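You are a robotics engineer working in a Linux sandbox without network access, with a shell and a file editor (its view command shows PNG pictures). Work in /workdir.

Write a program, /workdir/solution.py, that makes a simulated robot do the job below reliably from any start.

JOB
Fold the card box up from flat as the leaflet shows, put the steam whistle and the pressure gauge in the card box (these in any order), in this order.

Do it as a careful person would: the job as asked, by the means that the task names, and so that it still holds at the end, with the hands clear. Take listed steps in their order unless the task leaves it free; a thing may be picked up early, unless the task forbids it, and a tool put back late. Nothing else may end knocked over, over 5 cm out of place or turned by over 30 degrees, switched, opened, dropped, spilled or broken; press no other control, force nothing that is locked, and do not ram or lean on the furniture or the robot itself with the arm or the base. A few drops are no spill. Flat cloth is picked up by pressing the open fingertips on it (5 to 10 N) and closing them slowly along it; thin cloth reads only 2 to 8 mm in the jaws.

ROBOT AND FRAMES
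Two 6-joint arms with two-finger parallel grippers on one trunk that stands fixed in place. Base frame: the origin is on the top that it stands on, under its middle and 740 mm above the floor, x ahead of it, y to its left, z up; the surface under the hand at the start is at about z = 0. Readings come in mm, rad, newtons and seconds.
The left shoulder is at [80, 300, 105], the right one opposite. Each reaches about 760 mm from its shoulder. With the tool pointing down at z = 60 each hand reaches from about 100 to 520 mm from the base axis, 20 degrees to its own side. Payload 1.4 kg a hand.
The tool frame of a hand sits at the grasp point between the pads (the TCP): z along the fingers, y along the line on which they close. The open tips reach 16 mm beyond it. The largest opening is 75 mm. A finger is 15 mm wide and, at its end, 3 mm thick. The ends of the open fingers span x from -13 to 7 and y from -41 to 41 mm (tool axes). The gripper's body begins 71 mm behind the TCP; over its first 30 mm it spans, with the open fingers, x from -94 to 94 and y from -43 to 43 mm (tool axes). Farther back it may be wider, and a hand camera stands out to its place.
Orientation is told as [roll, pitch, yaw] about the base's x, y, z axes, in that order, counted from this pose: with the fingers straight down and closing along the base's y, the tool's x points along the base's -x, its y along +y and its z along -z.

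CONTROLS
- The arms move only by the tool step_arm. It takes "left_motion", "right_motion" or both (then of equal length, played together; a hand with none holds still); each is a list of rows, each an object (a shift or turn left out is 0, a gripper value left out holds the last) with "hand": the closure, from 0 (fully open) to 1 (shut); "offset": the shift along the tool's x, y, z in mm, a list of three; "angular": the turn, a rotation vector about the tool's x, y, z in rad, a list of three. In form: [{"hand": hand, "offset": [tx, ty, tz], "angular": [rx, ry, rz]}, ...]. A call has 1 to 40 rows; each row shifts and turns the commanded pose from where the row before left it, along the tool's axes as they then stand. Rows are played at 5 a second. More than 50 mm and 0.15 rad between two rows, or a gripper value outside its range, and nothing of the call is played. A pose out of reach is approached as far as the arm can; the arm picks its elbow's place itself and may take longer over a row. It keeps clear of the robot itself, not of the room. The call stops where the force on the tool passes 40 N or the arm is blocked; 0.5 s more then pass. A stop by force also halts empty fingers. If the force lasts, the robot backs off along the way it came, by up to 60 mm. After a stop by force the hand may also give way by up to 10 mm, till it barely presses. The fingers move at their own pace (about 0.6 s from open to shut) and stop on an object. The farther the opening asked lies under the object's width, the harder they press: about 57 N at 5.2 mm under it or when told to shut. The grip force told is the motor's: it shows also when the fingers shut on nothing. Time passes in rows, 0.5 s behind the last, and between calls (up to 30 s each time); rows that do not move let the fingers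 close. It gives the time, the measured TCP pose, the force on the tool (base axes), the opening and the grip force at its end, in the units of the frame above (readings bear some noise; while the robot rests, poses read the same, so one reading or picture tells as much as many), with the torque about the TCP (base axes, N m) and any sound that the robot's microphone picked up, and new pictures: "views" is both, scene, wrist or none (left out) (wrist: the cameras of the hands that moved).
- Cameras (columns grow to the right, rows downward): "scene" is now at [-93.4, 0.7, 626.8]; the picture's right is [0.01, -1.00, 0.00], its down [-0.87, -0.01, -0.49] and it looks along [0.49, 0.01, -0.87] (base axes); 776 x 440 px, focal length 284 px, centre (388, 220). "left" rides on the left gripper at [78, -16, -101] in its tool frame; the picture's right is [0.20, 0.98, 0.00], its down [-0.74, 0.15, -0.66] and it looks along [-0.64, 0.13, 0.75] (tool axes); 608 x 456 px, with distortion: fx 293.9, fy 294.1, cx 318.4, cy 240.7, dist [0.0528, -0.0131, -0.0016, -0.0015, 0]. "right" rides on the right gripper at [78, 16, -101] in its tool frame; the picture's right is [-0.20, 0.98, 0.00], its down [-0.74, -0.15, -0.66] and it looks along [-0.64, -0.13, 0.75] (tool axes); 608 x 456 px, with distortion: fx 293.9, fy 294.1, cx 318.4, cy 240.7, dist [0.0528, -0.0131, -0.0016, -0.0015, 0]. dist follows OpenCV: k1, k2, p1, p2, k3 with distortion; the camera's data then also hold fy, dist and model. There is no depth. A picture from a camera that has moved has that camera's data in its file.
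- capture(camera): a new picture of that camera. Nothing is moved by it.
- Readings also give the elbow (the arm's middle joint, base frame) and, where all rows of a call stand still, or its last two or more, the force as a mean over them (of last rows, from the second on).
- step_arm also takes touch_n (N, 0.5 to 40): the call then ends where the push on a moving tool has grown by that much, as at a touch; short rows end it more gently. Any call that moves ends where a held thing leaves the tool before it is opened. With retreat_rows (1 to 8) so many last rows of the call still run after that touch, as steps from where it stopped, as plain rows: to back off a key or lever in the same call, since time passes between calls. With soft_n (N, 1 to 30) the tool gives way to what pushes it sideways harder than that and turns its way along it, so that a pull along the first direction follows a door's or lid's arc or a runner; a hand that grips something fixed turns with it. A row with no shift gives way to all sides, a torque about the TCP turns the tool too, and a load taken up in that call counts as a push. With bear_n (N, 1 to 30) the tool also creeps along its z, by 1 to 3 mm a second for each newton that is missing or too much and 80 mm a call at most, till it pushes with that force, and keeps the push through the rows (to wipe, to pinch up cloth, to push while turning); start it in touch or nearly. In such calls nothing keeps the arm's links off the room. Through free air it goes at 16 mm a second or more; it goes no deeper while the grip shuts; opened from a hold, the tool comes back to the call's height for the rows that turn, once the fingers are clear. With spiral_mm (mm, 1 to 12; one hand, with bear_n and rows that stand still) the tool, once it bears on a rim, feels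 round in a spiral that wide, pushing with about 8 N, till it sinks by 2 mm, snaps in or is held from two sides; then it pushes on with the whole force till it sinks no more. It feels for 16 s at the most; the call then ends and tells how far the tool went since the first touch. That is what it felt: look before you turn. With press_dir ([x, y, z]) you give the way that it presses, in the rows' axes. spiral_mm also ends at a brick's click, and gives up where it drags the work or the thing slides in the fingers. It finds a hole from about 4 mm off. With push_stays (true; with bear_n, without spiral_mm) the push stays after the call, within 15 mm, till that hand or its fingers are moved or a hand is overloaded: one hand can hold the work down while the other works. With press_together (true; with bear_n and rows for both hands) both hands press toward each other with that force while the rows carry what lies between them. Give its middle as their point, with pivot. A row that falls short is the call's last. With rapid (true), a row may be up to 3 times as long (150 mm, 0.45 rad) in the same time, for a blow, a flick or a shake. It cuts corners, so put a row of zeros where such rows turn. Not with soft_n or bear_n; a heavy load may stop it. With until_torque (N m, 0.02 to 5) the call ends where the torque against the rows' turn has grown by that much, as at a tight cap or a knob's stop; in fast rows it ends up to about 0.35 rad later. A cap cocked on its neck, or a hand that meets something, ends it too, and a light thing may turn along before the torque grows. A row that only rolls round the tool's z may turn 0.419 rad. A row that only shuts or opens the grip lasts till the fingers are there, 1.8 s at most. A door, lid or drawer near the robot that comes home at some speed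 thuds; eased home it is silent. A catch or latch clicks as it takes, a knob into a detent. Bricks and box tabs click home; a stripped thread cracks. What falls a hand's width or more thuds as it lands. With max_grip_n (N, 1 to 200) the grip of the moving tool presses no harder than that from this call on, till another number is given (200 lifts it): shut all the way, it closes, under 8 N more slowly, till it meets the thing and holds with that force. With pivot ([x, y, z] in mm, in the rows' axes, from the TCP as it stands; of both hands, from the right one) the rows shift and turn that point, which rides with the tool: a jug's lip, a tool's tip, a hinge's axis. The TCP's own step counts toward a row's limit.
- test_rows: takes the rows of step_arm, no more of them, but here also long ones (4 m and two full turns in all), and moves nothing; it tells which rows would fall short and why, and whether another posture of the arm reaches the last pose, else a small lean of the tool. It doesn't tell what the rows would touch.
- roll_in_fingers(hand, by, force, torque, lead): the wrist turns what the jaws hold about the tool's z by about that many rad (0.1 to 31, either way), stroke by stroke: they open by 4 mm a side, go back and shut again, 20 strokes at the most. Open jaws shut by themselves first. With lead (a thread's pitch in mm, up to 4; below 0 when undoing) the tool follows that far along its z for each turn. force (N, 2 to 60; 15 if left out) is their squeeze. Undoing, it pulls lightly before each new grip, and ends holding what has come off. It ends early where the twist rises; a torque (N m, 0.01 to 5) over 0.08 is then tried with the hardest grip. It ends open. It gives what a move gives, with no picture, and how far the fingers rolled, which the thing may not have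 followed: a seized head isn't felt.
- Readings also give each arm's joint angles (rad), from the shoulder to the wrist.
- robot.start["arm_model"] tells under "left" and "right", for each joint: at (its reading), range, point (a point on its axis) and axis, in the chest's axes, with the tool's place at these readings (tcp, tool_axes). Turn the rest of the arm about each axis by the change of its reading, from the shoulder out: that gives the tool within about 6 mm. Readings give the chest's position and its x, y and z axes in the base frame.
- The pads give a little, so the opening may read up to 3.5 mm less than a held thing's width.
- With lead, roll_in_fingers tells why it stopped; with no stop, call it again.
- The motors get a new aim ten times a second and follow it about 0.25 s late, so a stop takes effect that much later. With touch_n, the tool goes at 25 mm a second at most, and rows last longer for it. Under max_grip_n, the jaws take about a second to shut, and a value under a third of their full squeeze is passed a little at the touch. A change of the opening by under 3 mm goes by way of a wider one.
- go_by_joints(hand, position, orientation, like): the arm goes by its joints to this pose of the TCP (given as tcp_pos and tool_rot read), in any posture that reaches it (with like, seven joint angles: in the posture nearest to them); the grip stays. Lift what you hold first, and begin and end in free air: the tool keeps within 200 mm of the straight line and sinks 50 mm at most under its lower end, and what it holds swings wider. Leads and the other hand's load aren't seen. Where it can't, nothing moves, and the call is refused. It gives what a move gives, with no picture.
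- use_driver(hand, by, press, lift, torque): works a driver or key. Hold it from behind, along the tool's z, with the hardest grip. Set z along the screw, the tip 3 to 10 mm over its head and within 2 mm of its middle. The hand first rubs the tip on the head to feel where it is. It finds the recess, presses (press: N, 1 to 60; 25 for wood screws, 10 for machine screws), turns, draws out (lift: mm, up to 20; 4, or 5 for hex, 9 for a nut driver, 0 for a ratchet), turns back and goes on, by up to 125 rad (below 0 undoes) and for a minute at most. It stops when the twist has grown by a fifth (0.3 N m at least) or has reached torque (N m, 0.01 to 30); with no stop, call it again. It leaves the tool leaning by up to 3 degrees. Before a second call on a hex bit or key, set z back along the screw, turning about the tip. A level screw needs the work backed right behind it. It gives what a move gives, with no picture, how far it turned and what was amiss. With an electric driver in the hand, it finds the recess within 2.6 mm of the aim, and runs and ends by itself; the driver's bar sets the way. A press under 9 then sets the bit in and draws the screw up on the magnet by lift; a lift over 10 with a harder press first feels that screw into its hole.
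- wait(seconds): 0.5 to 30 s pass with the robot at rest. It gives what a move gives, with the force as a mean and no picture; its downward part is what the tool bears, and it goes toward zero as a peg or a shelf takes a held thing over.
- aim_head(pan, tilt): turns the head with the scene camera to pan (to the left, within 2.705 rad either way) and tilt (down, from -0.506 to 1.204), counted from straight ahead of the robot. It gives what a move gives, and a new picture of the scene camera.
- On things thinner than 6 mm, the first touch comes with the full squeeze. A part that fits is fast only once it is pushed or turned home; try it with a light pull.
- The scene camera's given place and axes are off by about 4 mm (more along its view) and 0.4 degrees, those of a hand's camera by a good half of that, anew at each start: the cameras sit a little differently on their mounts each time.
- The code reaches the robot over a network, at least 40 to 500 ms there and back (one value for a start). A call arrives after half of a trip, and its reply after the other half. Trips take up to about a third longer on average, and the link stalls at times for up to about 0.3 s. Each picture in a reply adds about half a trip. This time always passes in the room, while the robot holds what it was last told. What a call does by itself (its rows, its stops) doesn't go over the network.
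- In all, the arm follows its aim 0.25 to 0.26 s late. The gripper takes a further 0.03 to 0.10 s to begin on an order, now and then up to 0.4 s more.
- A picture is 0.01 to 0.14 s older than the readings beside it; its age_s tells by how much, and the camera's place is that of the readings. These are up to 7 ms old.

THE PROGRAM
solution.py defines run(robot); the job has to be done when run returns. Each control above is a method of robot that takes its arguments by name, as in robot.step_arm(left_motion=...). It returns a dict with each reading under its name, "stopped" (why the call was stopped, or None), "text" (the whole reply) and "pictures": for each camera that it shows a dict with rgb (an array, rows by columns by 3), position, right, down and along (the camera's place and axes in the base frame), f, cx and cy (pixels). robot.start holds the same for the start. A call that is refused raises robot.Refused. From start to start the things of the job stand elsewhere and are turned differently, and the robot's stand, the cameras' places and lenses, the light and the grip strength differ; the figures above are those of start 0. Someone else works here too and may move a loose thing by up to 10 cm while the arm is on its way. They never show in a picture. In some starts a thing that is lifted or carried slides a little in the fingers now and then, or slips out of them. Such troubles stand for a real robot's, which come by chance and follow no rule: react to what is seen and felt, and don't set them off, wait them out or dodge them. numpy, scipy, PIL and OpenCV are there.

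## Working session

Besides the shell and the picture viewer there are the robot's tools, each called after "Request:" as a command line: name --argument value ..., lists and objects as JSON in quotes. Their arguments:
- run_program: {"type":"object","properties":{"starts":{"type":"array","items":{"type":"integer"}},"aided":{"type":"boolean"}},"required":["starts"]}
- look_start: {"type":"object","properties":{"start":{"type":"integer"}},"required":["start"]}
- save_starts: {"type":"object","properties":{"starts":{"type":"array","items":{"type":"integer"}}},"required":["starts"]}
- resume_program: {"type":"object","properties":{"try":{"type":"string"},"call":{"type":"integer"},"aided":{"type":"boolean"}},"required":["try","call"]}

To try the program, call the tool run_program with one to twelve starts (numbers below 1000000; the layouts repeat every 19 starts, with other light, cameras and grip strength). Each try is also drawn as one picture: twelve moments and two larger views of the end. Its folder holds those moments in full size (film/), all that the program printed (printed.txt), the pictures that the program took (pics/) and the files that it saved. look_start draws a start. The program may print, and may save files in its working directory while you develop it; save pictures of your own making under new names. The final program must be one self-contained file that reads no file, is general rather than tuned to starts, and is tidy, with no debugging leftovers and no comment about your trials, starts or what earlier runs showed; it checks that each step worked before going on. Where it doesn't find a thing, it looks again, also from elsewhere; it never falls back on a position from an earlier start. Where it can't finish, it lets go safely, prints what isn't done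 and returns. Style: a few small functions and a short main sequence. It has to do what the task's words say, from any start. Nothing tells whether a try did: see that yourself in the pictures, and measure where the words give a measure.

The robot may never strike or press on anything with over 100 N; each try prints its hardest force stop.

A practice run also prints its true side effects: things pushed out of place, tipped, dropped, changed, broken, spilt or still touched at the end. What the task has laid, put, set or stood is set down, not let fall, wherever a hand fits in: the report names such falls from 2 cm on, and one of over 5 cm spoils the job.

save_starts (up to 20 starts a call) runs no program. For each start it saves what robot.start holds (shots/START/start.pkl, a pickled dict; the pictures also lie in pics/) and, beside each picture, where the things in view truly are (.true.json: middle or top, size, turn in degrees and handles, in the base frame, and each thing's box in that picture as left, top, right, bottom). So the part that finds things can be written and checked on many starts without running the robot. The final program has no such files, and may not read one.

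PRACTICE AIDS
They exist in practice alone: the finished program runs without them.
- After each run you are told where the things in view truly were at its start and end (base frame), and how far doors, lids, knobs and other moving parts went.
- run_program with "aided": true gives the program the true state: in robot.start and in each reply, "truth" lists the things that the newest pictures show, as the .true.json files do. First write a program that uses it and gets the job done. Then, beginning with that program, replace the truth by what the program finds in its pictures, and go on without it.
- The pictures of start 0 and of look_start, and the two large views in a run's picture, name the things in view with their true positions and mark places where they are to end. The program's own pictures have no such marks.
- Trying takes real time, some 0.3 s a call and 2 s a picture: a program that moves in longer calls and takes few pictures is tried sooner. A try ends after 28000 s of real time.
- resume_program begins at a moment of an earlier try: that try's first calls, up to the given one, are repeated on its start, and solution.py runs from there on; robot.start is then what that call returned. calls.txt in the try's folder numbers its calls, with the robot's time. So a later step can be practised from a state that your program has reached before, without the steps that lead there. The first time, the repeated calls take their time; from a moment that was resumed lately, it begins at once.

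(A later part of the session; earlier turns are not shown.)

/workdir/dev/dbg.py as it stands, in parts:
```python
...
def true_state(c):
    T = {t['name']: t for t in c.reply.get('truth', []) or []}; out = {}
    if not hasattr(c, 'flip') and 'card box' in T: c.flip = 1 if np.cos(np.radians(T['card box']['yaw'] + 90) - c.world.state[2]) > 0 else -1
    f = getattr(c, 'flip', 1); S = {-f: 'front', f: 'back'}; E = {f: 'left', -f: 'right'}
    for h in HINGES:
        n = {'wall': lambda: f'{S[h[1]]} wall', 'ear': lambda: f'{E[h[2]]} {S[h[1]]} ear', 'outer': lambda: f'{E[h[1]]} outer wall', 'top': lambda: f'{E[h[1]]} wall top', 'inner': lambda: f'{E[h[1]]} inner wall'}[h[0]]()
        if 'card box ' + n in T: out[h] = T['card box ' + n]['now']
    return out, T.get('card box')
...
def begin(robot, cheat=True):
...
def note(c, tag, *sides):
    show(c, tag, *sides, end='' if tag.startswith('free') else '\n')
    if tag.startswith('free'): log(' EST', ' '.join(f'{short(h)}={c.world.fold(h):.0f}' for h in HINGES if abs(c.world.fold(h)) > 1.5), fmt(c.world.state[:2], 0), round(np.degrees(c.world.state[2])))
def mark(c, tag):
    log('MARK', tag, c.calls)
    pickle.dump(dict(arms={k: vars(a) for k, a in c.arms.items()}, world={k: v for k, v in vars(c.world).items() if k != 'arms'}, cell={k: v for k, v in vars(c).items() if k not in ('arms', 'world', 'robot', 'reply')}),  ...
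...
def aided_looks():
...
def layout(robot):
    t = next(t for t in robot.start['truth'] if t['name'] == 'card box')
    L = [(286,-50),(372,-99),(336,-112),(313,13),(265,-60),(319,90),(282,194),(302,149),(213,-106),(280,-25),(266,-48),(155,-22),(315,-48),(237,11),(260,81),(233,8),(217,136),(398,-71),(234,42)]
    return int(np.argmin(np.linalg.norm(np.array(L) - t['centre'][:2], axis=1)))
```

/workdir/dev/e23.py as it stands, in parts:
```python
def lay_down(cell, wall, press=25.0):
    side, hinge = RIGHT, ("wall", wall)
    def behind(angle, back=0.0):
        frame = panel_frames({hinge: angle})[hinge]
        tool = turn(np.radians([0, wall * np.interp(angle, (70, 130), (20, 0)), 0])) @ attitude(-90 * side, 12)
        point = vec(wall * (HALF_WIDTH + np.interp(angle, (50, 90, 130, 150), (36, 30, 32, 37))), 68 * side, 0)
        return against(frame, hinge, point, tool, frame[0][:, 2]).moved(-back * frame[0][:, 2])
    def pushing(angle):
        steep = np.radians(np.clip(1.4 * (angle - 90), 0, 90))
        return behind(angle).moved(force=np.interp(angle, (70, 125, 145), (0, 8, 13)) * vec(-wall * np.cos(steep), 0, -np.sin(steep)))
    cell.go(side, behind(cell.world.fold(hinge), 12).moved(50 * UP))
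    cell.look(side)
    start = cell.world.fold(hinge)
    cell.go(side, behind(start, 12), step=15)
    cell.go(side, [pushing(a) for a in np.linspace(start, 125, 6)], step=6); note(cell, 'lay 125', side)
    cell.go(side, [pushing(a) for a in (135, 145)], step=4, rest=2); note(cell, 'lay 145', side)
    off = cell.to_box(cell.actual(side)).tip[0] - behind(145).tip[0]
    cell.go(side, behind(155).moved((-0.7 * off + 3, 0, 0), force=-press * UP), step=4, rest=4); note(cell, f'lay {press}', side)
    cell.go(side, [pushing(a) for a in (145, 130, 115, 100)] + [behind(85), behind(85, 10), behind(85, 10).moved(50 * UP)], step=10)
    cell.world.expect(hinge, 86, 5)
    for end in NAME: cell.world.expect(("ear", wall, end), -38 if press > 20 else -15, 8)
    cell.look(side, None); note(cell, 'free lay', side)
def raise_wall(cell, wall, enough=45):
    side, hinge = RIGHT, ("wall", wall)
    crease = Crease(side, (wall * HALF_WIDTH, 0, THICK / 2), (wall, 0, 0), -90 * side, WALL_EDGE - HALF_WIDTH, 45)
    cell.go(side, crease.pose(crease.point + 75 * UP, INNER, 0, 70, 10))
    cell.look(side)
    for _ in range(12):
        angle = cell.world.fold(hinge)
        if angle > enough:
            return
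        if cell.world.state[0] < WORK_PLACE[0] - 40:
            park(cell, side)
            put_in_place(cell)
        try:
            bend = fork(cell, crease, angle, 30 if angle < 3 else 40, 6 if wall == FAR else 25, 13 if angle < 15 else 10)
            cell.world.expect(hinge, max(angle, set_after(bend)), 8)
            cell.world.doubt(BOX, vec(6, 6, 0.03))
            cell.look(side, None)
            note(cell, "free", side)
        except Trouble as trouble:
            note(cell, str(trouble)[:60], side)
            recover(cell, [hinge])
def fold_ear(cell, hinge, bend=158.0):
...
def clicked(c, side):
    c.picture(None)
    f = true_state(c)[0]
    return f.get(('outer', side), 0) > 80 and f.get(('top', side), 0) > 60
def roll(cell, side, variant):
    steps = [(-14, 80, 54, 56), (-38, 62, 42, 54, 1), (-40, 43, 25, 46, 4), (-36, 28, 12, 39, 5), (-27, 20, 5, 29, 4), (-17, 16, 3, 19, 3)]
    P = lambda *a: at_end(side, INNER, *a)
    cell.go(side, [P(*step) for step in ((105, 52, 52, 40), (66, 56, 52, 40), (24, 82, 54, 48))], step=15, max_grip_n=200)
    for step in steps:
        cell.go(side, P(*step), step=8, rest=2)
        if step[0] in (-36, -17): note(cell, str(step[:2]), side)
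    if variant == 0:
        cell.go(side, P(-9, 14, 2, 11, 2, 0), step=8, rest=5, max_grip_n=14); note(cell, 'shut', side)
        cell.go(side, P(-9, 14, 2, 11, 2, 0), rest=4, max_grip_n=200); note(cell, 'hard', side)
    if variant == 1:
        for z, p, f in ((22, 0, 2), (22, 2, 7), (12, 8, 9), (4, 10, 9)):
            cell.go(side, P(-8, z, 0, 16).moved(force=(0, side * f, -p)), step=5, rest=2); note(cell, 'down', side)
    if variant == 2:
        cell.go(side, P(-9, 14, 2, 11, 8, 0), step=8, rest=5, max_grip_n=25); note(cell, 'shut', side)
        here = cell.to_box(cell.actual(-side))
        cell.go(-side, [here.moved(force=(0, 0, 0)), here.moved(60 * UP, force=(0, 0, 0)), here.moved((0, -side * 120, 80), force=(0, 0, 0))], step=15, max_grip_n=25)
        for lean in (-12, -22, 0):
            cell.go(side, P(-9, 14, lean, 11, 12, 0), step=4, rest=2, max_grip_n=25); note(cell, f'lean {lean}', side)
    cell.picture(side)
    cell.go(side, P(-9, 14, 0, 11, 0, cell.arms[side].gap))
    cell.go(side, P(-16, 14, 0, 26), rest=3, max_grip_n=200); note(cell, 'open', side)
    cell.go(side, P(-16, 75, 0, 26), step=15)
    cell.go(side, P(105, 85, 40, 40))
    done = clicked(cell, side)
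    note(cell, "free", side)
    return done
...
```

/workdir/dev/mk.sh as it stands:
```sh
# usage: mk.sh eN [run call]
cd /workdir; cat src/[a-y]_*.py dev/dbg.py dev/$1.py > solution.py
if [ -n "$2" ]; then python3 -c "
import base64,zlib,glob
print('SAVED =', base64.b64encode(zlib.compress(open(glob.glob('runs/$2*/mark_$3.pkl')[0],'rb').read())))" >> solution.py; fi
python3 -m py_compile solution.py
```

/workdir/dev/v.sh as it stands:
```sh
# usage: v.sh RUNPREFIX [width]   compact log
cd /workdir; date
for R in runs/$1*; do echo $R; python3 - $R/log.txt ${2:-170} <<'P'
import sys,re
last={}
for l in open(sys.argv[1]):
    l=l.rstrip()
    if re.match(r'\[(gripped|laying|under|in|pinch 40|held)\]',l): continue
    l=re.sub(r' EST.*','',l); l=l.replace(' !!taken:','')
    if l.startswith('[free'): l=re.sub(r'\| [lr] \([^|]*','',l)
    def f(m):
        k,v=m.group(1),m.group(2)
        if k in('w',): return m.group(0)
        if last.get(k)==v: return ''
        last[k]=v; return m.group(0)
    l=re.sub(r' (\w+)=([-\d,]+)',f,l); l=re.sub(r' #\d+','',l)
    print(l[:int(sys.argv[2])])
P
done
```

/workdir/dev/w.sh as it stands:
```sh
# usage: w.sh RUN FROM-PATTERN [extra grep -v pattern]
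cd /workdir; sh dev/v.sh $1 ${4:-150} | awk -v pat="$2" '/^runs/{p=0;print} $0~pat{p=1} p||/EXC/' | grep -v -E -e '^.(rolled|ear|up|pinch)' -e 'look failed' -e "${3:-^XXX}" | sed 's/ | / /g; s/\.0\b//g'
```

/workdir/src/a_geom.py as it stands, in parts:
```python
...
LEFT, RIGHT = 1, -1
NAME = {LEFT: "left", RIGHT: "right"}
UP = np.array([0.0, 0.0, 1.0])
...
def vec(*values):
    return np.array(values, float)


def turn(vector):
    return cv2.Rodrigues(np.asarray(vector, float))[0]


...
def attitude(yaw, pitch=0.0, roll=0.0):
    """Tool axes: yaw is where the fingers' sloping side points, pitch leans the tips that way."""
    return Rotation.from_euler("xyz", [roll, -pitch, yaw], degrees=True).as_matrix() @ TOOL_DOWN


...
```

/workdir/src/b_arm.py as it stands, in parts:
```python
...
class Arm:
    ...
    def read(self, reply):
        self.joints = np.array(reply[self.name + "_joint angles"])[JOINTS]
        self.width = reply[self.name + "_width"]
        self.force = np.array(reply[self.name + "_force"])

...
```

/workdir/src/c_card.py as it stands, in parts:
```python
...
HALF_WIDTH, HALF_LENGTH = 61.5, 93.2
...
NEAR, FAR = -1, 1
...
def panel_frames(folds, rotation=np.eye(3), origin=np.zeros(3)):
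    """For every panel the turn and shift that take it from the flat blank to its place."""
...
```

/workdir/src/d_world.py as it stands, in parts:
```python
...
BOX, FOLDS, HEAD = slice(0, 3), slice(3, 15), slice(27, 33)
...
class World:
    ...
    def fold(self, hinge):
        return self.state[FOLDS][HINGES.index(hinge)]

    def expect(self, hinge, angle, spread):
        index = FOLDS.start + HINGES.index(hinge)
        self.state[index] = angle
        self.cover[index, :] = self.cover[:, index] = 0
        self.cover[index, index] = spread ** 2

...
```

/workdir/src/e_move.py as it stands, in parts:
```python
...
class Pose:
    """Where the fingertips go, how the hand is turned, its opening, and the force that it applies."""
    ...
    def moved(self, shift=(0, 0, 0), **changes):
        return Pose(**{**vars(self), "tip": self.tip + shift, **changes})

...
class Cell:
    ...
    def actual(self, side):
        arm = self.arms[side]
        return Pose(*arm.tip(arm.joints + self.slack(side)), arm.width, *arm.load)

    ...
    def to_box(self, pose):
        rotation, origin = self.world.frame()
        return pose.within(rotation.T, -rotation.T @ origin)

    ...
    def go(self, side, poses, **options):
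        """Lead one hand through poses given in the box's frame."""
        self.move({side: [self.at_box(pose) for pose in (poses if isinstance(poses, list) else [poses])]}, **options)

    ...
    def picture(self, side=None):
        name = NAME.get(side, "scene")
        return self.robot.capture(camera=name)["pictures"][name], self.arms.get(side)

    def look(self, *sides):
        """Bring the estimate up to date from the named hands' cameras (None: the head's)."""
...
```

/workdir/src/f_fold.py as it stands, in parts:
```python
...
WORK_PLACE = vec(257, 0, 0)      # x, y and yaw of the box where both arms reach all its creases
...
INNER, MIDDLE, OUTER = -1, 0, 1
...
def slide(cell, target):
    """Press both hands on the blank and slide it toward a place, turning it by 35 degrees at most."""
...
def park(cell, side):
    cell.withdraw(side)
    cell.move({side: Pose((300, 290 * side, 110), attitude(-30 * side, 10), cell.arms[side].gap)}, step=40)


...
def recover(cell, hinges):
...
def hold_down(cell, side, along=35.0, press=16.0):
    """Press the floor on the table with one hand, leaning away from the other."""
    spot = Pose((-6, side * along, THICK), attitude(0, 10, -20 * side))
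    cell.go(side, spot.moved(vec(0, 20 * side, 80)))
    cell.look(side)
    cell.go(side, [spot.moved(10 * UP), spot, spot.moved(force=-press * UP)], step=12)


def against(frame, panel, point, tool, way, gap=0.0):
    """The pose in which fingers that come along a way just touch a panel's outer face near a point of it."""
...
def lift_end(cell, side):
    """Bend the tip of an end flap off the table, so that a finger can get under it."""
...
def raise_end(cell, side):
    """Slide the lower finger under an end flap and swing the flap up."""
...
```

View /tmp/m.png

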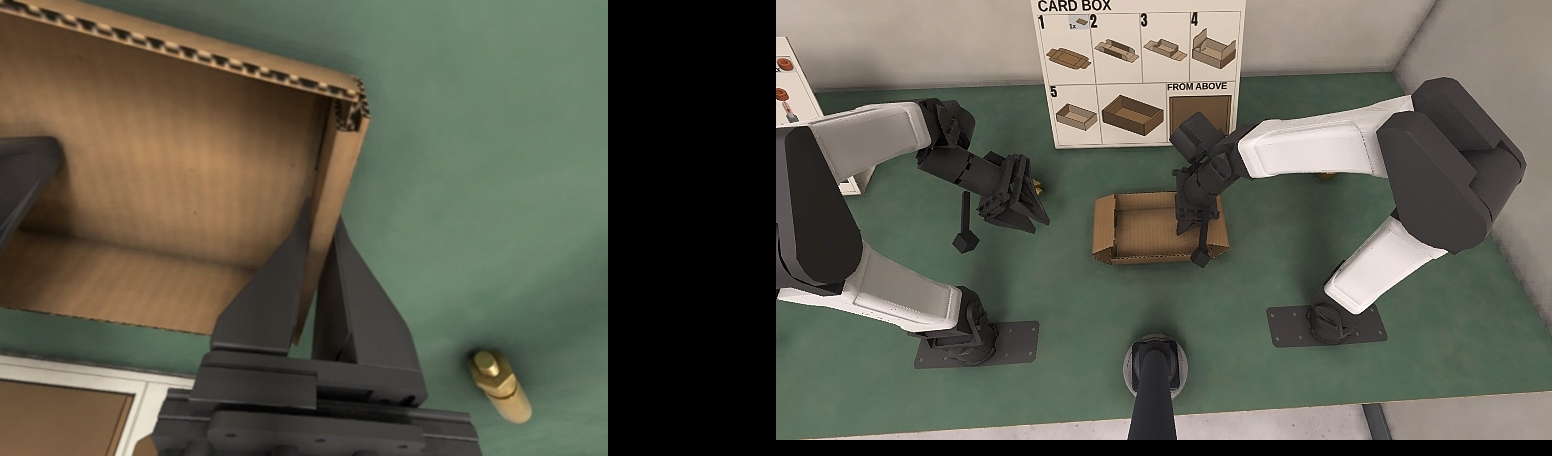

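```bash
cd /workdir && python3 - <<'E'
s=open('dev/e23.py').read()
a=s.index('def lay_down'); b=s.index('def raise_wall')
s=s[:a]+'''WORK_PLACE = vec(262, 0, 0)
def put_in_place(cell):
    for _ in range(5):
        if (np.abs(cell.world.state[BOX] - WORK_PLACE) < (10, 25, 0.07)).all():
            break
        slide(cell, WORK_PLACE)
    park(cell, LEFT)
def lay_down(cell, wall, press=24.0):
    side, hinge = RIGHT, ("wall", wall)
    def behind(angle, back=0.0, push=0.0):
        frame = panel_frames({hinge: angle})[hinge]
        way = frame[0][:, 2]
        tool = turn(np.radians([0, wall * np.interp(angle, (70, 130), (20, 0)), 0])) @ attitude(-90 * side, 12)
        point = vec(wall * (HALF_WIDTH + np.interp(angle, (50, 90, 135), (36, 32, 38))), 62 * side, 0)
        return against(frame, hinge, point, tool, way).moved(-back * way, force=push * way)
    cell.go(side, behind(cell.world.fold(hinge), 12).moved(50 * UP))
    cell.look(side)
    start = cell.world.fold(hinge)
    cell.go(side, behind(start, 12), step=15)
    cell.go(side, [behind(a, 0, np.interp(a, (70, 132), (0, 7))) for a in np.linspace(start, 132, 6)], step=6); note(cell, 'lay 132', side)
    fix = np.zeros(3)
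    for angle, push, last in ((142, 12, 135), (150, 18, 142), (158, press, 150)):
        fix[:2] += 0.6 * (behind(last).tip - cell.to_box(cell.actual(side)).tip)[:2]
        cell.go(side, behind(angle, 0, push).moved(fix), step=4, rest=2); note(cell, f'lay {push}', side)
    cell.go(side, [behind(a, 0, p) for a, p in ((145, 10), (130, 6), (115, 3), (100, 0), (85, 0))] + [behind(85, 10), behind(85, 10).moved(50 * UP)], step=10)
    cell.world.expect(hinge, 86, 5)
    for end in NAME: cell.world.expect(("ear", wall, end), -30, 12)
    cell.look(side, None); note(cell, 'free lay', side)
def at_end(side, finger, out, height, lean, span, press=0.0, gap=None):
    across = vec(0, side * np.cos(np.radians(lean)), -np.sin(np.radians(lean)))
    return Pose(vec(np.interp(out, (0, 100), (-8, 12)), side * (HALF_LENGTH + out), height) - finger * across * span / 2, attitude(0, 0, -side * lean),
                span if gap is None else gap, -press * UP)
'''+s[b:]
a=s.index('def roll(')
s=s[:a]+'''def roll(cell, side, order):
    steps = [(-14, 80, 54, 56), (-38, 62, 42, 54, 1), (-40, 43, 25, 46, 4), (-36, 30, 12, 39, 4), (-27, 24, 5, 29, 3), (-17, 22, 3, 19, 2)]
    P = lambda *a: at_end(side, INNER, *a)
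    cell.go(side, [P(*step) for step in ((105, 52, 52, 40), (66, 56, 52, 40), (24, 82, 54, 48))], step=15, max_grip_n=200)
    for step in steps:
        cell.go(side, P(*step), step=8, rest=2)
        if step[0] in (-38, -36, -17): note(cell, str(step[:2]), side)
    def stage(name):
        if name == 'wipe':
            for z, p, f in ((22, 0, 5), (12, 8, 7)):
                cell.go(side, P(-8, z, 0, 15).moved(force=(0, side * f, -p)), step=5, rest=2, max_grip_n=200); note(cell, 'wipe', side)
        if name == 'shut':
            cell.go(side, P(-9, 14, 2, 11, 4, 0), step=8, rest=5, max_grip_n=14); note(cell, 'shut', side)
        if name == 'lean':
            here = cell.to_box(cell.actual(-side))
            cell.go(-side, [here.moved(force=(0, 0, 0)), here.moved((0, -side * 10, 70), force=(0, 0, 0)), here.moved((0, -side * 120, 90), force=(0, 0, 0))], step=15)
            for lean in (-12, -24):
                cell.go(side, P(-9, 14, lean, 11, 14, 0), step=4, rest=2, max_grip_n=25); note(cell, f'lean {lean}', side)
            cell.go(side, P(-9, 14, 0, 11, 5, 0), step=4)
    for name in order:
        stage(name)
        if true_state(cell)[0].get(('top', side), 0) > 84: break
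    cell.picture(side)
    cell.go(side, P(-9, 14, 0, 11, 0, cell.arms[side].gap))
    cell.go(side, P(-16, 14, 0, 26), rest=3, max_grip_n=200); note(cell, 'open', side)
    cell.go(side, P(-16, 75, 0, 26), step=15)
    cell.go(side, P(105, 85, 40, 40))
    done = clicked(cell, side)
    note(cell, "free", side)
    return done
def main(robot):
    c = begin(robot); aided_looks(); L = layout(robot)
    put_in_place(c)
    raise_wall(c, FAR); raise_wall(c, NEAR); park(c, RIGHT); put_in_place(c); park(c, RIGHT); mark(c, 'walls')
    hold_down(c, LEFT, 55, 22)
    for wall in (FAR, NEAR):
        for _ in range(3):
            try: lay_down(c, wall)
            except Trouble as t: note(c, str(t)[:60], RIGHT); recover(c, []); hold_down(c, LEFT, 55, 20)
            if c.world.fold(('wall', wall)) > 83: break
    for side in (RIGHT, LEFT):
        if side == LEFT: hold_down(c, -side, 55, 20)
        for wall in (NEAR, FAR):
            for _ in range(3):
                try: fold_ear(c, ("ear", wall, side), 165)
                except Trouble as t: note(c, str(t)[:60], side); recover(c, []); hold_down(c, -side, 55, 20)
                if c.world.fold(("ear", wall, side)) > 72: break
        park(c, side); park(c, -side)
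    c.look(None); mark(c, 'ears')
    for side in (RIGHT, LEFT):
        try:
            hold_down(c, -side, 45, 20)
            lift_end(c, side)
            c.go(side, Pose((0, 200 * side, 70), attitude(0, 10), 36))
            raise_end(c, side)
            roll(c, side, ('shut', 'wipe', 'shut', 'lean') if side == RIGHT else ('wipe', 'shut', 'lean'))
        except Trouble as t:
            note(c, str(t)[:60], side); recover(c, [])
        park(c, side); park(c, -side); c.look(None); note(c, 'free done')
'''
open('dev/e24.py','w').write(s)
E
sh dev/mk.sh e24 && python3 dev/dry.py 0
```

```text
86 lines; 202 calls

[free done] 202s #202 |  EST N=86 F=86 enl=90 efl=90 enr=90 efr=90 ol=48 tl=14 il=16 or=48 tr=14 ir=16 (262,0) 0
```

Request:
run_program --starts '[0,9,10]' --aided true

```text
start 0: the program ran to its end; ended at 519 s after 350 calls; force stops 3, the hardest at 40 N; side effects: none; picture: runs/040_start0/film.png
truly, at the start (base frame, mm): card box middle [286.0, -50.0, 2.0], turned -73.0 degrees; steam whistle middle [429.0, 269.0, 14.0], turned 179.0 degrees; card box inside top [290.0, -49.0, 3.0], turned -73.0 degrees; pressure gauge middle [302.0, -314.0, 12.0], turned -52.0 degrees; card box right inner wall middle [335.0, -214.0, 2.0], turned to 0.0 degrees (shut 90.0, open 0.0); card box right wall top middle [327.0, -189.0, 2.0], turned to 0.0 degrees (shut 90.0, open 0.0); card box right outer wall middle [319.0, -162.0, 2.0], turned to 0.0 degrees (shut 90.0, open 0.0); card box right back ear middle [400.0, -138.0, 2.0], turned to 0.0 degrees (shut 90.0, open 0.0); card box right front ear middle [238.0, -186.0, 2.0], turned to 0.0 degrees (shut 90.0, open 0.0); card box left back ear middle [333.0, 86.0, 2.0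], turned to 0.0 degrees (shut 90.0, open 0.0); card box left inner wall middle [237.0, 115.0, 2.0], turned to 0.0 degrees (shut 90.0, open 0.0); card box left wall top middle [244.0, 89.0, 2.0], turned to 0.0 degrees (shut 90.0, open 0.0); card box back wall middle [368.0, -25.0, 2.0], turned to 0.0 degrees (shut 90.0, open 0.0); card box left outer wall middle [252.0, 63.0, 2.0], turned to 0.0 degrees (shut 90.0, open 0.0); card box front wall middle [204.0, -74.0, 2.0], turned to 0.0 degrees (shut 90.0, open 0.0); box leaflet middle [605.0, 37.0, 133.0], turned -88.0 degrees
truly, at the end (base frame, mm): card box middle [254.0, -142.0, 2.0], turned -66.0 degrees; steam whistle middle [429.0, 269.0, 14.0], turned 179.0 degrees; card box inside top [257.0, -140.0, 3.0], turned -66.0 degrees; pressure gauge middle [302.0, -314.0, 12.0], turned -52.0 degrees; card box right inner wall middle [298.0, -243.0, 61.0], turned to 74.8 degrees (shut 90.0, open 0.0); card box right wall top middle [304.0, -257.0, 42.0], turned to 10.5 degrees (shut 90.0, open 0.0); card box right front ear middle [258.0, -241.0, 25.0], turned to 85.0 degrees (shut 90.0, open 0.0); card box right outer wall middle [298.0, -241.0, 20.0], turned to 50.8 degrees (shut 90.0, open 0.0); card box right back ear middle [324.0, -212.0, 25.0], turned to 84.9 degrees (shut 90.0, open 0.0); card box front wall middle [197.0, -167.0, 26.0], turned to 87.6 degrees (shut 90.0, open 0.0); card box back wall middle [311.0, -117.0, 26.0], turned to 87.4 degrees (shut 90.0, open 0.0); card box left front ear middle [179.0, -65.0, 25.0], turned to 66.8 degrees (shut 90.0, open 0.0); card box left back ear middle [248.0, -35.0, 25.0], turned to 66.2 degrees (shut 90.0, open 0.0); card box left outer wall middle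 [206.0, -35.0, 2.0], turned to -0.1 degrees (shut 90.0, open 0.0); card box left inner wall middle [185.0, 15.0, 5.0], turned to 8.5 degrees (shut 90.0, open 0.0); card box left wall top middle [195.0, -9.0, 2.0], turned to 0.1 degrees (shut 90.0, open 0.0)
truly, parts that move: card box right inner wall turns from 90 (shut) to 0 (open) degrees: 0 at the start, 0 to 126.5 on the way, 74.8 at the end; card box right wall top turns from 90 (shut) to 0 (open) degrees: 0 at the start, -7.6 to 64.5 on the way, 10.5 at the end; card box right outer wall turns from 90 (shut) to 0 (open) degrees: 0 at the start, -0.2 to 92 on the way, 50.8 at the end; card box right back ear turns from 90 (shut) to 0 (open) degrees: 0 at the start, -71.7 to 157.3 on the way, 84.9 at the end; card box right front ear turns from 90 (shut) to 0 (open) degrees: 0 at the start, -67.6 to 159.5 on the way, 85 at the end; card box left back ear turns from 90 (shut) to 0 (open) degrees: 0 at the start, -71.7 to 157.7 on the way, 66.2 at the end; card box left inner wall turns from 90 (shut) to 0 (open) degrees: 0 at the start, -0.1 to 28.5 on the way, 8.5 at the end; card box left wall top turns from 90 (shut) to 0 (open) degrees: 0 at the start, -0.6 to 2.6 on the way, 0.1 at the end

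start 9: the program ran to its end; ended at 509 s after 317 calls; force stops 0; side effects: none; picture: runs/040_start9/film.png
truly, at the start (base frame, mm): card box middle [280.0, -25.0, 2.0], turned -89.0 degrees; steam whistle middle [399.0, 304.0, 14.0], turned 128.0 degrees; card box inside top [284.0, -25.0, 3.0], turned -89.0 degrees; pressure gauge middle [306.0, -299.0, 12.0], turned 131.0 degrees; card box right inner wall middle [284.0, -196.0, 2.0], turned to 0.0 degrees (shut 90.0, open 0.0); card box right back ear middle [367.0, -140.0, 2.0], turned to 0.0 degrees (shut 90.0, open 0.0); card box right wall top middle [283.0, -170.0, 2.0], turned to 0.0 degrees (shut 90.0, open 0.0); card box right outer wall middle [283.0, -142.0, 2.0], turned to 0.0 degrees (shut 90.0, open 0.0); card box left inner wall middle [276.0, 147.0, 2.0], turned to 0.0 degrees (shut 90.0, open 0.0); card box left back ear middle [362.0, 94.0, 2.0], turned to 0.0 degrees (shut 90.0, open 0.0); card box left wall top middle [277.0, 120.0, 2.0], turned to 0.0 degrees (shut 90.0, open 0.0); box leaflet middle [498.0, -62.0, 133.0], turned -90.0 degrees; card box left outer wall middle [277.0, 93.0, 2.0], turned to 0.0 degrees (shut 90.0, open 0.0); card box right front ear middle [198.0, -143.0, 2.0], turned to 0.0 degrees (shut 90.0, open 0.0); card box back wall middle [366.0, -23.0, 2.0], turned to -0.0 degrees (shut 90.0, open 0.0); card box left front ear middle [193.0, 90.0, 2.0], turned to 0.0 degrees (shut 90.0, open 0.0)
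truly, at the end (base frame, mm): card box middle [255.0, -39.0, 2.0], turned -91.0 degrees; steam whistle middle [399.0, 304.0, 14.0], turned 128.0 degrees; card box inside top [259.0, -39.0, 3.0], turned -91.0 degrees; pressure gauge middle [306.0, -299.0, 12.0], turned 131.0 degrees; card box right wall top middle [253.0, -170.0, 36.0], turned to 35.5 degrees (shut 90.0, open 0.0); card box right inner wall middle [254.0, -152.0, 52.0], turned to 70.4 degrees (shut 90.0, open 0.0); card box right outer wall middle [254.0, -151.0, 17.0], turned to 40.1 degrees (shut 90.0, open 0.0); card box right back ear middle [290.0, -134.0, 26.0], turned to 81.4 degrees (shut 90.0, open 0.0); card box right front ear middle [217.0, -133.0, 26.0], turned to 81.7 degrees (shut 90.0, open 0.0); card box left wall top middle [256.0, 90.0, 36.0], turned to 52.7 degrees (shut 90.0, open 0.0); card box left inner wall middle [256.0, 75.0, 58.0], turned to 35.1 degrees (shut 90.0, open 0.0); card box left outer wall middle [256.0, 72.0, 17.0], turned to 40.4 degrees (shut 90.0, open 0.0); card box left back ear middle [292.0, 53.0, 26.0], turned to 83.7 degrees (shut 90.0, open 0.0); card box back wall middle [318.0, -40.0, 26.0], turned to 86.0 degrees (shut 90.0, open 0.0); card box left front ear middle [219.0, 54.0, 26.0], turned to 82.7 degrees (shut 90.0, open 0.0); card box front wall middle [192.0, -39.0, 26.0], turned to 86.0 degrees (shut 90.0, open 0.0)
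truly, parts that move: card box right inner wall turns from 90 (shut) to 0 (open) degrees: 0 at the start, -0.2 to 121.3 on the way, 70.4 at the end; card box right back ear turns from 90 (shut) to 0 (open) degrees: 0 at the start, -78.8 to 156 on the way, 81.4 at the end; card box right wall top turns from 90 (shut) to 0 (open) degrees: 0 at the start, -1 to 63.7 on the way, 35.5 at the end; card box right outer wall turns from 90 (shut) to 0 (open) degrees: 0 at the start, -0.2 to 92.9 on the way, 40.1 at the end; card box left inner wall turns from 90 (shut) to 0 (open) degrees: 0 at the start, -0.9 to 66.8 on the way, 35.1 at the end; card box left back ear turns from 90 (shut) to 0 (open) degrees: 0 at the start, -78.8 to 157.1 on the way, 83.7 at the end; card box left wall top turns from 90 (shut) to 0 (open) degrees: 0 at the start, -0.3 to 98.9 on the way, 52.7 at the end; card box left outer wall turns from 90 (shut) to 0 (open) degrees: 0 at the start, -0.2 to 90.9 on the way, 40.4 at the end

start 10: the program ran to its end; ended at 485 s after 333 calls; force stops 1, the hardest at 40 N; side effects: kit box left side is still touched; kit box left inner is still touched; picture: runs/040_start10/film.png
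truly, at the start (base frame, mm): card box middle [266.0, -48.0, 2.0], turned 77.0 degrees; steam whistle middle [401.0, 269.0, 14.0], turned 136.0 degrees; card box inside top [262.0, -47.0, 3.0], turned 77.0 degrees; pressure gauge middle [406.0, -393.0, 12.0], turned 114.0 degrees; card box left front ear middle [322.0, -181.0, 2.0], turned to 0.0 degrees (shut 90.0, open 0.0); card box left inner wall middle [227.0, -216.0, 2.0], turned to 0.0 degrees (shut 90.0, open 0.0); card box right inner wall middle [305.0, 119.0, 2.0], turned to 0.0 degrees (shut 90.0, open 0.0); card box left wall top middle [234.0, -189.0, 2.0], turned to 0.0 degrees (shut 90.0, open 0.0); card box left outer wall middle [240.0, -163.0, 2.0], turned to 0.0 degrees (shut 90.0, open 0.0); card box right wall top middle [299.0, 93.0, 2.0], turned to 0.0 degrees (shut 90.0, open 0.0); card box front wall middle [350.0, -68.0, 2.0], turned to 0.0 degrees (shut 90.0, open 0.0); card box right front ear middle [375.0, 47.0, 2.0], turned to 0.0 degrees (shut 90.0, open 0.0); card box right outer wall middle [293.0, 66.0, 2.0], turned to 0.0 degrees (shut 90.0, open 0.0); card box right back ear middle [210.0, 84.0, 2.0], turned to 0.0 degrees (shut 90.0, open 0.0); card box left back ear middle [158.0, -143.0, 2.0], turned to 0.0 degrees (shut 90.0, open 0.0); box leaflet middle [588.0, 1.0, 133.0], turned -91.0 degrees
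truly, at the end (base frame, mm): card box middle [254.0, -200.0, 90.0], turned 123.0 degrees; steam whistle middle [401.0, 269.0, 14.0], turned 136.0 degrees; card box inside top [250.0, -202.0, 91.0], turned 123.0 degrees; pressure gauge middle [406.0, -393.0, 12.0], turned 114.0 degrees; card box left outer wall middle [306.0, -281.0, 123.0], turned to 74.0 degrees (shut 90.0, open 0.0); card box left inner wall middle [296.0, -265.0, 143.0], turned to 90.9 degrees (shut 90.0, open 0.0); card box left back ear middle [271.0, -294.0, 124.0], turned to 87.0 degrees (shut 90.0, open 0.0); card box left wall top middle [308.0, -284.0, 149.0], turned to 32.7 degrees (shut 90.0, open 0.0); card box back wall middle [199.0, -232.0, 114.0], turned to 84.7 degrees (shut 90.0, open 0.0); card box front wall middle [306.0, -163.0, 113.0], turned to 84.7 degrees (shut 90.0, open 0.0); card box right back ear middle [173.0, -141.0, 106.0], turned to 87.7 degrees (shut 90.0, open 0.0); card box right front ear middle [234.0, -100.0, 106.0], turned to 83.4 degrees (shut 90.0, open 0.0); card box right outer wall middle [193.0, -105.0, 66.0], turned to -31.6 degrees (shut 90.0, open 0.0); card box right wall top middle [181.0, -87.0, 50.0], turned to 6.2 degrees (shut 90.0, open 0.0); card box right inner wall middle [167.0, -66.0, 40.0], turned to 10.4 degrees (shut 90.0, open 0.0); brass bonnet middle [205.0, 655.0, 39.0], turned 90.0 degrees
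truly, parts that move: card box left front ear turns from 90 (shut) to 0 (open) degrees: 0 at the start, -76.7 to 157.9 on the way, 89.9 at the end; card box left inner wall turns from 90 (shut) to 0 (open) degrees: 0 at the start, -0.5 to 122.6 on the way, 90.9 at the end; card box right inner wall turns from 90 (shut) to 0 (open) degrees: 0 at the start, -0.1 to 25.5 on the way, 10.4 at the end; card box left wall top turns from 90 (shut) to 0 (open) degrees: 0 at the start, -1.1 to 64.8 on the way, 32.7 at the end; card box left outer wall turns from 90 (shut) to 0 (open) degrees: 0 at the start, -0.2 to 93.6 on the way, 74 at the end; card box right wall top turns from 90 (shut) to 0 (open) degrees: 0 at the start, 0 to 18.2 on the way, 6.2 at the end; card box front wall turns from 90 (shut) to 0 (open) degrees: 0 at the start, 0 to 160.6 on the way, 84.7 at the end; card box right front ear turns from 90 (shut) to 0 (open) degrees: 0 at the start, -76.7 to 158.9 on the way, 83.4 at the end
```

```bash
cd /workdir; sh dev/w.sh 040 'MARK walls' '^.(behind|swept)' | head -190
```

```text
runs/040_start0
MARK walls 174
[lay 132] 230s r (34,-68,26) e(-5,-6,-6) F(5,1,2) w=0 F=134 box=256,-3,2,-90,0
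[lay 12] 231s r (30,-69,23) e(-5,-11,-4) F(7,-2,8) w=0 F=139 efl=-9 efr=-9
[lay 18] 233s r (28,-70,20) e(-6,-17,-3) F(8,-2,16) w=0 F=146 efl=-24 efr=-24 box=255,-3,2,-90,0
[lay 24] 234s r (23,-71,12) e(-9,-22,-5) F(9,-2,25) w=0 F=160 efl=-70 efr=-70
[free lay] 238s F=88 efl=-36 efr=-36
[lay 132] 246s r (-37,-61,31) e(2,1,-0) F(-6,-1,4) w=0 N=136 enl=-3 enr=-3 box=256,-3,2,-90,0
[lay 12] 248s r (-33,-60,28) e(-0,3,1) F(-7,-1,9) w=0 N=143 enl=-17 enr=-17
[lay 18] 249s r (-30,-60,23) e(-0,4,1) F(-9,-0,16) w=0 N=150 enl=-40 enr=-40
[lay 24] 250s r (-27,-60,19) e(-0,5,1) F(-9,0,25) w=0 N=158 enl=-68 enr=-68 box=257,-3,2,-90,0
[free lay] 254s N=84 enl=-34 enr=-34
[free ear] 274s N=85 enr=84
[free ear] 292s efr=83
[free ear] 322s enl=85
[free ear] 340s F=75 efl=84
MARK ears 235
[free] 374s F=80 efr=83 ir=12
[raised] 386s r (-3,-52,80) e(5,-2,0) F(1,-4,3) w=37 enr=100 efr=96 or=91 tr=28 ir=36
[free] 389s enr=84 efr=83 or=34 tr=8 ir=13
[(-38, 62)] 396s r (-6,-80,42) e(2,-5,-2) F(-1,-4,2) w=54 N=83 enr=108 efr=101 or=92 tr=39 ir=36
[(-36, 30)] 400s r (-7,-86,21) e(1,-9,-5) F(-1,-3,2) w=39 F=81 enr=91 efr=94 or=91 tr=61 ir=71
[(-17, 22)] 403s r (-8,-97,19) e(0,-11,-3) F(-0,-4,2) w=16 F=82 enr=90 efr=91 or=90 tr=62 ir=104
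[shut] 405s r (-7,-101,14) e(1,-11,-0) F(-1,-2,9) w=9 F=83 efr=90 tr=64 ir=115
[wipe] 406s r (-8,-107,16) e(0,-14,-6) F(1,2,-2) w=15 tr=59 ir=119
[wipe] 408s r (-6,-108,4) e(2,-16,-8) F(1,5,4) w=15 tr=62 ir=118
[shut] 410s r (-7,-102,3) e(1,-12,-11) F(1,-1,-0) w=8 tr=61
[lean -12] 417s r (2,-63,5) e(10,26,-10) F(-0,-4,7) w=9 enl=84 tr=62 ir=117 box=263,39,2,-90,0
[lean -24] 419s r (3,-47,8) e(11,43,-8) F(-1,-5,12) w=15 or=91 ir=118 box=263,58,2,-91,0
[open] 425s r (-8,-91,11) e(-0,-1,-3) F(1,1,-1) w=26 enr=89 efr=89 or=88 tr=50 ir=107 box=254,1,4,-90,1
[free] 429s N=84 F=84 efl=83 enr=85 efr=85 or=62 ir=118 box=280,-128,64,-89,12
[free done] 434s N=86 F=86 enr=90 efr=90 ol=6 tl=3 il=2 or=66 tr=3 ir=117 box=278,-213,66,-65,23
[a pose is out of the left arm's reach] 456s l (-0,174,-6) e(-0,13,-7) F(1,2,24) w=51 N=88 F=88 enl=66 efl=66 enr=87 tl=2 or=68 tr=-7 ir=126 box=2
[free recovered] 462s enr=85 efr=85 or=52 tr=10 ir=75 box=256,-148,2,-66,0
[a pose is out of the left arm's reach] 475s l (1,176,-4) e(1,16,-6) F(2,3,27) w=47 enl=67 il=3 or=51 box=256,-147,2,-66,0
[free recovered] 482s or=52 box=253,-140,2,-66,0
[free] 501s il=8 box=254,-142,2,-66,0
[stopped in row 3 (left hand): the force on the tool passed i] 509s l (12,194,16) e(0,0,0) F(-1,2,1) w=37 |
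[free recovered] 514s |
[free done] 518s |
runs/040_start10
MARK walls 178
[lay 132] 230s r (30,-63,28) e(-9,-1,-4) F(4,0,3) w=0 F=135
[lay 12] 232s r (25,-62,24) e(-12,-1,-3) F(6,3,8) w=0 F=142 efl=-14 efr=-14
[lay 18] 233s r (20,-63,18) e(-19,-2,-5) F(7,3,14) w=0 F=147 efl=-28 efr=-28
[lay 24] 235s r (15,-65,8) e(-27,-4,-9) F(7,4,19) w=0 F=161 efl=-77 efr=-77
[free lay] 239s F=89 efl=-38 efr=-38
[lay 132] 246s r (-33,-64,30) e(6,-2,-2) F(-5,-1,3) w=0 N=136 enl=-2 enr=-2
[lay 12] 248s r (-30,-64,25) e(5,-3,-2) F(-5,-1,8) w=0 N=142 enl=-14 enr=-14
[lay 18] 249s r (-28,-66,20) e(6,-6,-3) F(-7,0,15) w=0 N=148 enl=-32 enr=-32
[lay 24] 250s r (-26,-66,14) e(6,-8,-4) F(-7,2,23) w=0 N=155 enl=-60 enr=-60
[free lay] 254s N=88 enl=-29 enr=-29
[free ear] 273s enr=85
[free ear] 291s F=82 efr=83
[free ear] 321s enl=90
[free ear] 339s F=75 enl=89 efl=84
MARK ears 239
[free] 373s F=77 ir=6
[free] 390s F=79 efr=83 ir=16
[raised] 402s r (-10,-50,85) e(-2,-1,5) F(0,-4,6) w=37 enr=114 efr=108 or=94 tr=18 ir=36
[free] 404s enr=85 efr=83 or=34 tr=3 ir=15
[(-38, 62)] 411s r (-9,-75,47) e(-1,-0,3) F(-0,-2,3) w=54 N=80 F=78 enr=112 efr=108 or=94 tr=39 ir=38
[(-36, 30)] 414s r (-9,-70,27) e(-1,6,1) F(-1,-0,3) w=39 F=79 enr=89 efr=90 or=88 tr=53 ir=81
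[stopped in row 4 (right hand): the held ] 416s r (-8,-69,25) e(0,12,3) F(1,2,2) w=30 F=80 efr=89 tr=47 ir=97
[(-17, 22)] 418s r (-9,-74,22) e(-1,11,0) F(-1,1,1) w=20 N=81 F=81 or=89 tr=48 ir=110
[shut] 420s r (-8,-79,18) e(-0,11,4) F(-1,2,7) w=11 N=82 F=82 enr=90 efr=90 or=90 tr=56 ir=120
[wipe] 422s r (-9,-84,17) e(-1,9,-5) F(-1,5,-2) w=16 or=91 ir=122
[wipe] 423s r (-10,-85,8) e(-1,8,-4) F(0,9,6) w=16 N=83 F=83 tr=59 ir=121
[shut] 426s r (-8,-80,9) e(0,10,-5) F(2,6,2) w=9 or=90 tr=60 ir=120
[lean -12] 432s r (-5,-68,5) e(3,22,-10) F(-1,-2,7) w=11 enl=88 or=91 tr=63 ir=116 box=265,11,2,89,0
[lean -24] 435s r (-4,-61,2) e(4,28,-14) F(-1,-3,10) w=18 tr=65 ir=115 box=268,22,2,89,0
[open] 440s r (-10,-93,10) e(-2,-2,-4) F(1,1,-0) w=26 enr=89 efr=89 or=88 tr=51 ir=107 box=256,-22,3,89,1
[free] 444s enr=88 efr=88 or=84 tr=42 ir=91 box=267,-139,88,88,29
[free done] 450s box=274,-225,74,119,14
[a pose was out of reach] 466s l (19,163,8) e(0,0,0) F(11,2,8) w=67 N=85 F=85 enr=90 ol=-68 tl=12 il=26 or=90 tr=59 ir=120 box=215,-187,28,138,17 
[free recovered] 470s efl=83 enr=89 ol=-30 tl=6 il=11 or=89 tr=52 ir=111 box=229,-182,14,128,8
[a pose was out of reach] 474s l (12,193,47) e(0,0,0) F(0,0,0) w=36 !!left hand out of reach:row 8 (row 8: the arm would meet the rob
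[free recovered] 481s enr=87 ol=-32 il=10 or=74 tr=33 ir=91 box=233,-191,62,128,5
[free done] 485s box=254,-200,90,123,6
runs/040_start9
MARK walls 131
[lay 132] 189s r (31,-65,30) e(-8,-3,-2) F(5,0,4) w=0 F=136 efl=-2 efr=-2
[lay 12] 191s r (26,-64,25) e(-10,-4,-2) F(6,2,10) w=0 F=142 efl=-17 efr=-17
[lay 18] 192s r (21,-65,19) e(-16,-6,-4) F(6,-0,16) w=0 F=150 efl=-36 efr=-36 box=255,-8,2,-91,0
[lay 24] 194s r (17,-66,10) e(-22,-9,-7) F(6,2,22) w=0 F=161 efl=-79 efr=-79
[free lay] 198s F=90 efl=-39 efr=-39
[lay 132] 206s r (-36,-66,28) e(3,-4,-3) F(-4,0,2) w=0 N=135 box=256,-8,2,-91,0
[lay 12] 207s r (-33,-67,25) e(2,-7,-2) F(-7,-1,7) w=0 N=140 enl=-11 enr=-11
[lay 18] 209s r (-30,-67,21) e(2,-10,-2) F(-9,-1,14) w=0 N=147 enl=-28 enr=-28
[lay 24] 210s r (-26,-67,12) e(2,-13,-6) F(-7,-0,17) w=0 N=160 enl=-75 enr=-75
[free lay] 214s N=88 enl=-37 enr=-37
[free ear] 233s N=83 enr=82
[free ear] 251s efr=83
[free ear] 283s enl=83
[free ear] 301s efl=84
MARK ears 192
[free] 335s F=78 efr=83
[free] 357s efr=83 ir=14
[raised] 369s r (-5,-50,83) e(3,-0,3) F(1,-2,3) w=36 enr=104 efr=99 or=92 tr=20 ir=38
[free] 372s enr=82 efr=83 or=36 tr=5 ir=16
[(-38, 62)] 379s r (-7,-77,46) e(1,-2,2) F(-1,-2,2) w=53 N=81 enr=109 efr=103 or=93 tr=37 ir=38
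[(-36, 30)] 383s r (-7,-74,27) e(1,3,1) F(-1,-0,2) w=39 F=79 enr=90 efr=92 or=89 tr=56 ir=72
[(-17, 22)] 385s r (-7,-82,23) e(1,3,2) F(-0,-0,1) w=20 F=81 enr=89 efr=89 tr=52 ir=106
[shut] 387s r (-6,-88,19) e(2,2,5) F(-0,2,7) w=9 N=82 F=82 enr=90 efr=90 or=90 tr=58 ir=120
[wipe] 389s r (-7,-93,20) e(1,0,-2) F(-0,5,-3) w=16 or=91 tr=56 ir=121
[wipe] 390s r (-8,-94,7) e(0,-2,-5) F(-1,6,4) w=16 N=83 F=83 tr=59
[shut] 393s r (-6,-89,7) e(2,1,-6) F(1,3,-1) w=9 or=90 ir=120 box=256,-9,2,-91,0
[lean -12] 400s r (-2,-66,7) e(6,24,-8) F(-1,-3,6) w=10 tr=62 ir=118 box=262,16,2,-91,0
[lean -24] 402s r (-2,-54,5) e(6,35,-12) F(-2,-5,8) w=18 or=91 tr=64 ir=116 box=264,31,2,-92,0
[open] 408s r (-8,-94,11) e(-0,-3,-3) F(-0,0,-1) w=26 enl=82 enr=89 efr=89 or=88 tr=50 ir=107 box=253,-21,3,-91,1
[free] 412s efl=83 enr=83 efr=83 or=51 tr=35 ir=70 box=256,-37,2,-90,0
[free done] 417s |
[free] 443s N=86 F=85 enl=83 efl=84 enr=82 or=41 tr=39 ir=84 box=256,-38,2,-90,0
[free] 462s F=84 il=9
[raised] 475s l (-8,53,82) e(-0,4,2) F(0,4,3) w=35 N=85 enl=93 efl=93 efr=81 ol=91 tl=30 il=26 or=40
[free] 478s enl=83 efl=84 ol=34 tl=10 il=9
[(-38, 62)] 485s l (-8,78,45) e(0,3,1) F(-1,3,1) w=53 N=84 enl=94 efl=95 ol=91 tl=53 il=24
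[(-36, 30)] 488s l (-5,70,27) e(3,-6,1) F(-1,-1,1) w=39 N=86 F=86 enl=90 efl=90 ol=90 tl=96 il=31
[(-17, 22)] 491s l (-5,78,24) e(3,-8,2) F(-0,0,2) w=20 tl=98 il=58
[wipe] 492s l (-5,82,24) e(3,-11,2) F(-1,-3,1) w=19 enl=89 efl=89 efr=82 ol=89 tl=96 il=64
[wipe] 494s l (-7,85,21) e(1,-8,9) F(-1,-7,18) w=18 tl=94 il=66
[open] 497s l (-4,80,24) e(4,-10,10) F(-1,-1,2) w=26 ol=88 tl=92 il=63 box=255,-38,2,-90,0
[free] 501s enl=83 efl=84 ol=40 tl=53 il=35 ir=83 box=256,-38,2,-90,0
[free done] 509s efr=81 tr=36 ir=70 box=255,-39,2,-91,0
```

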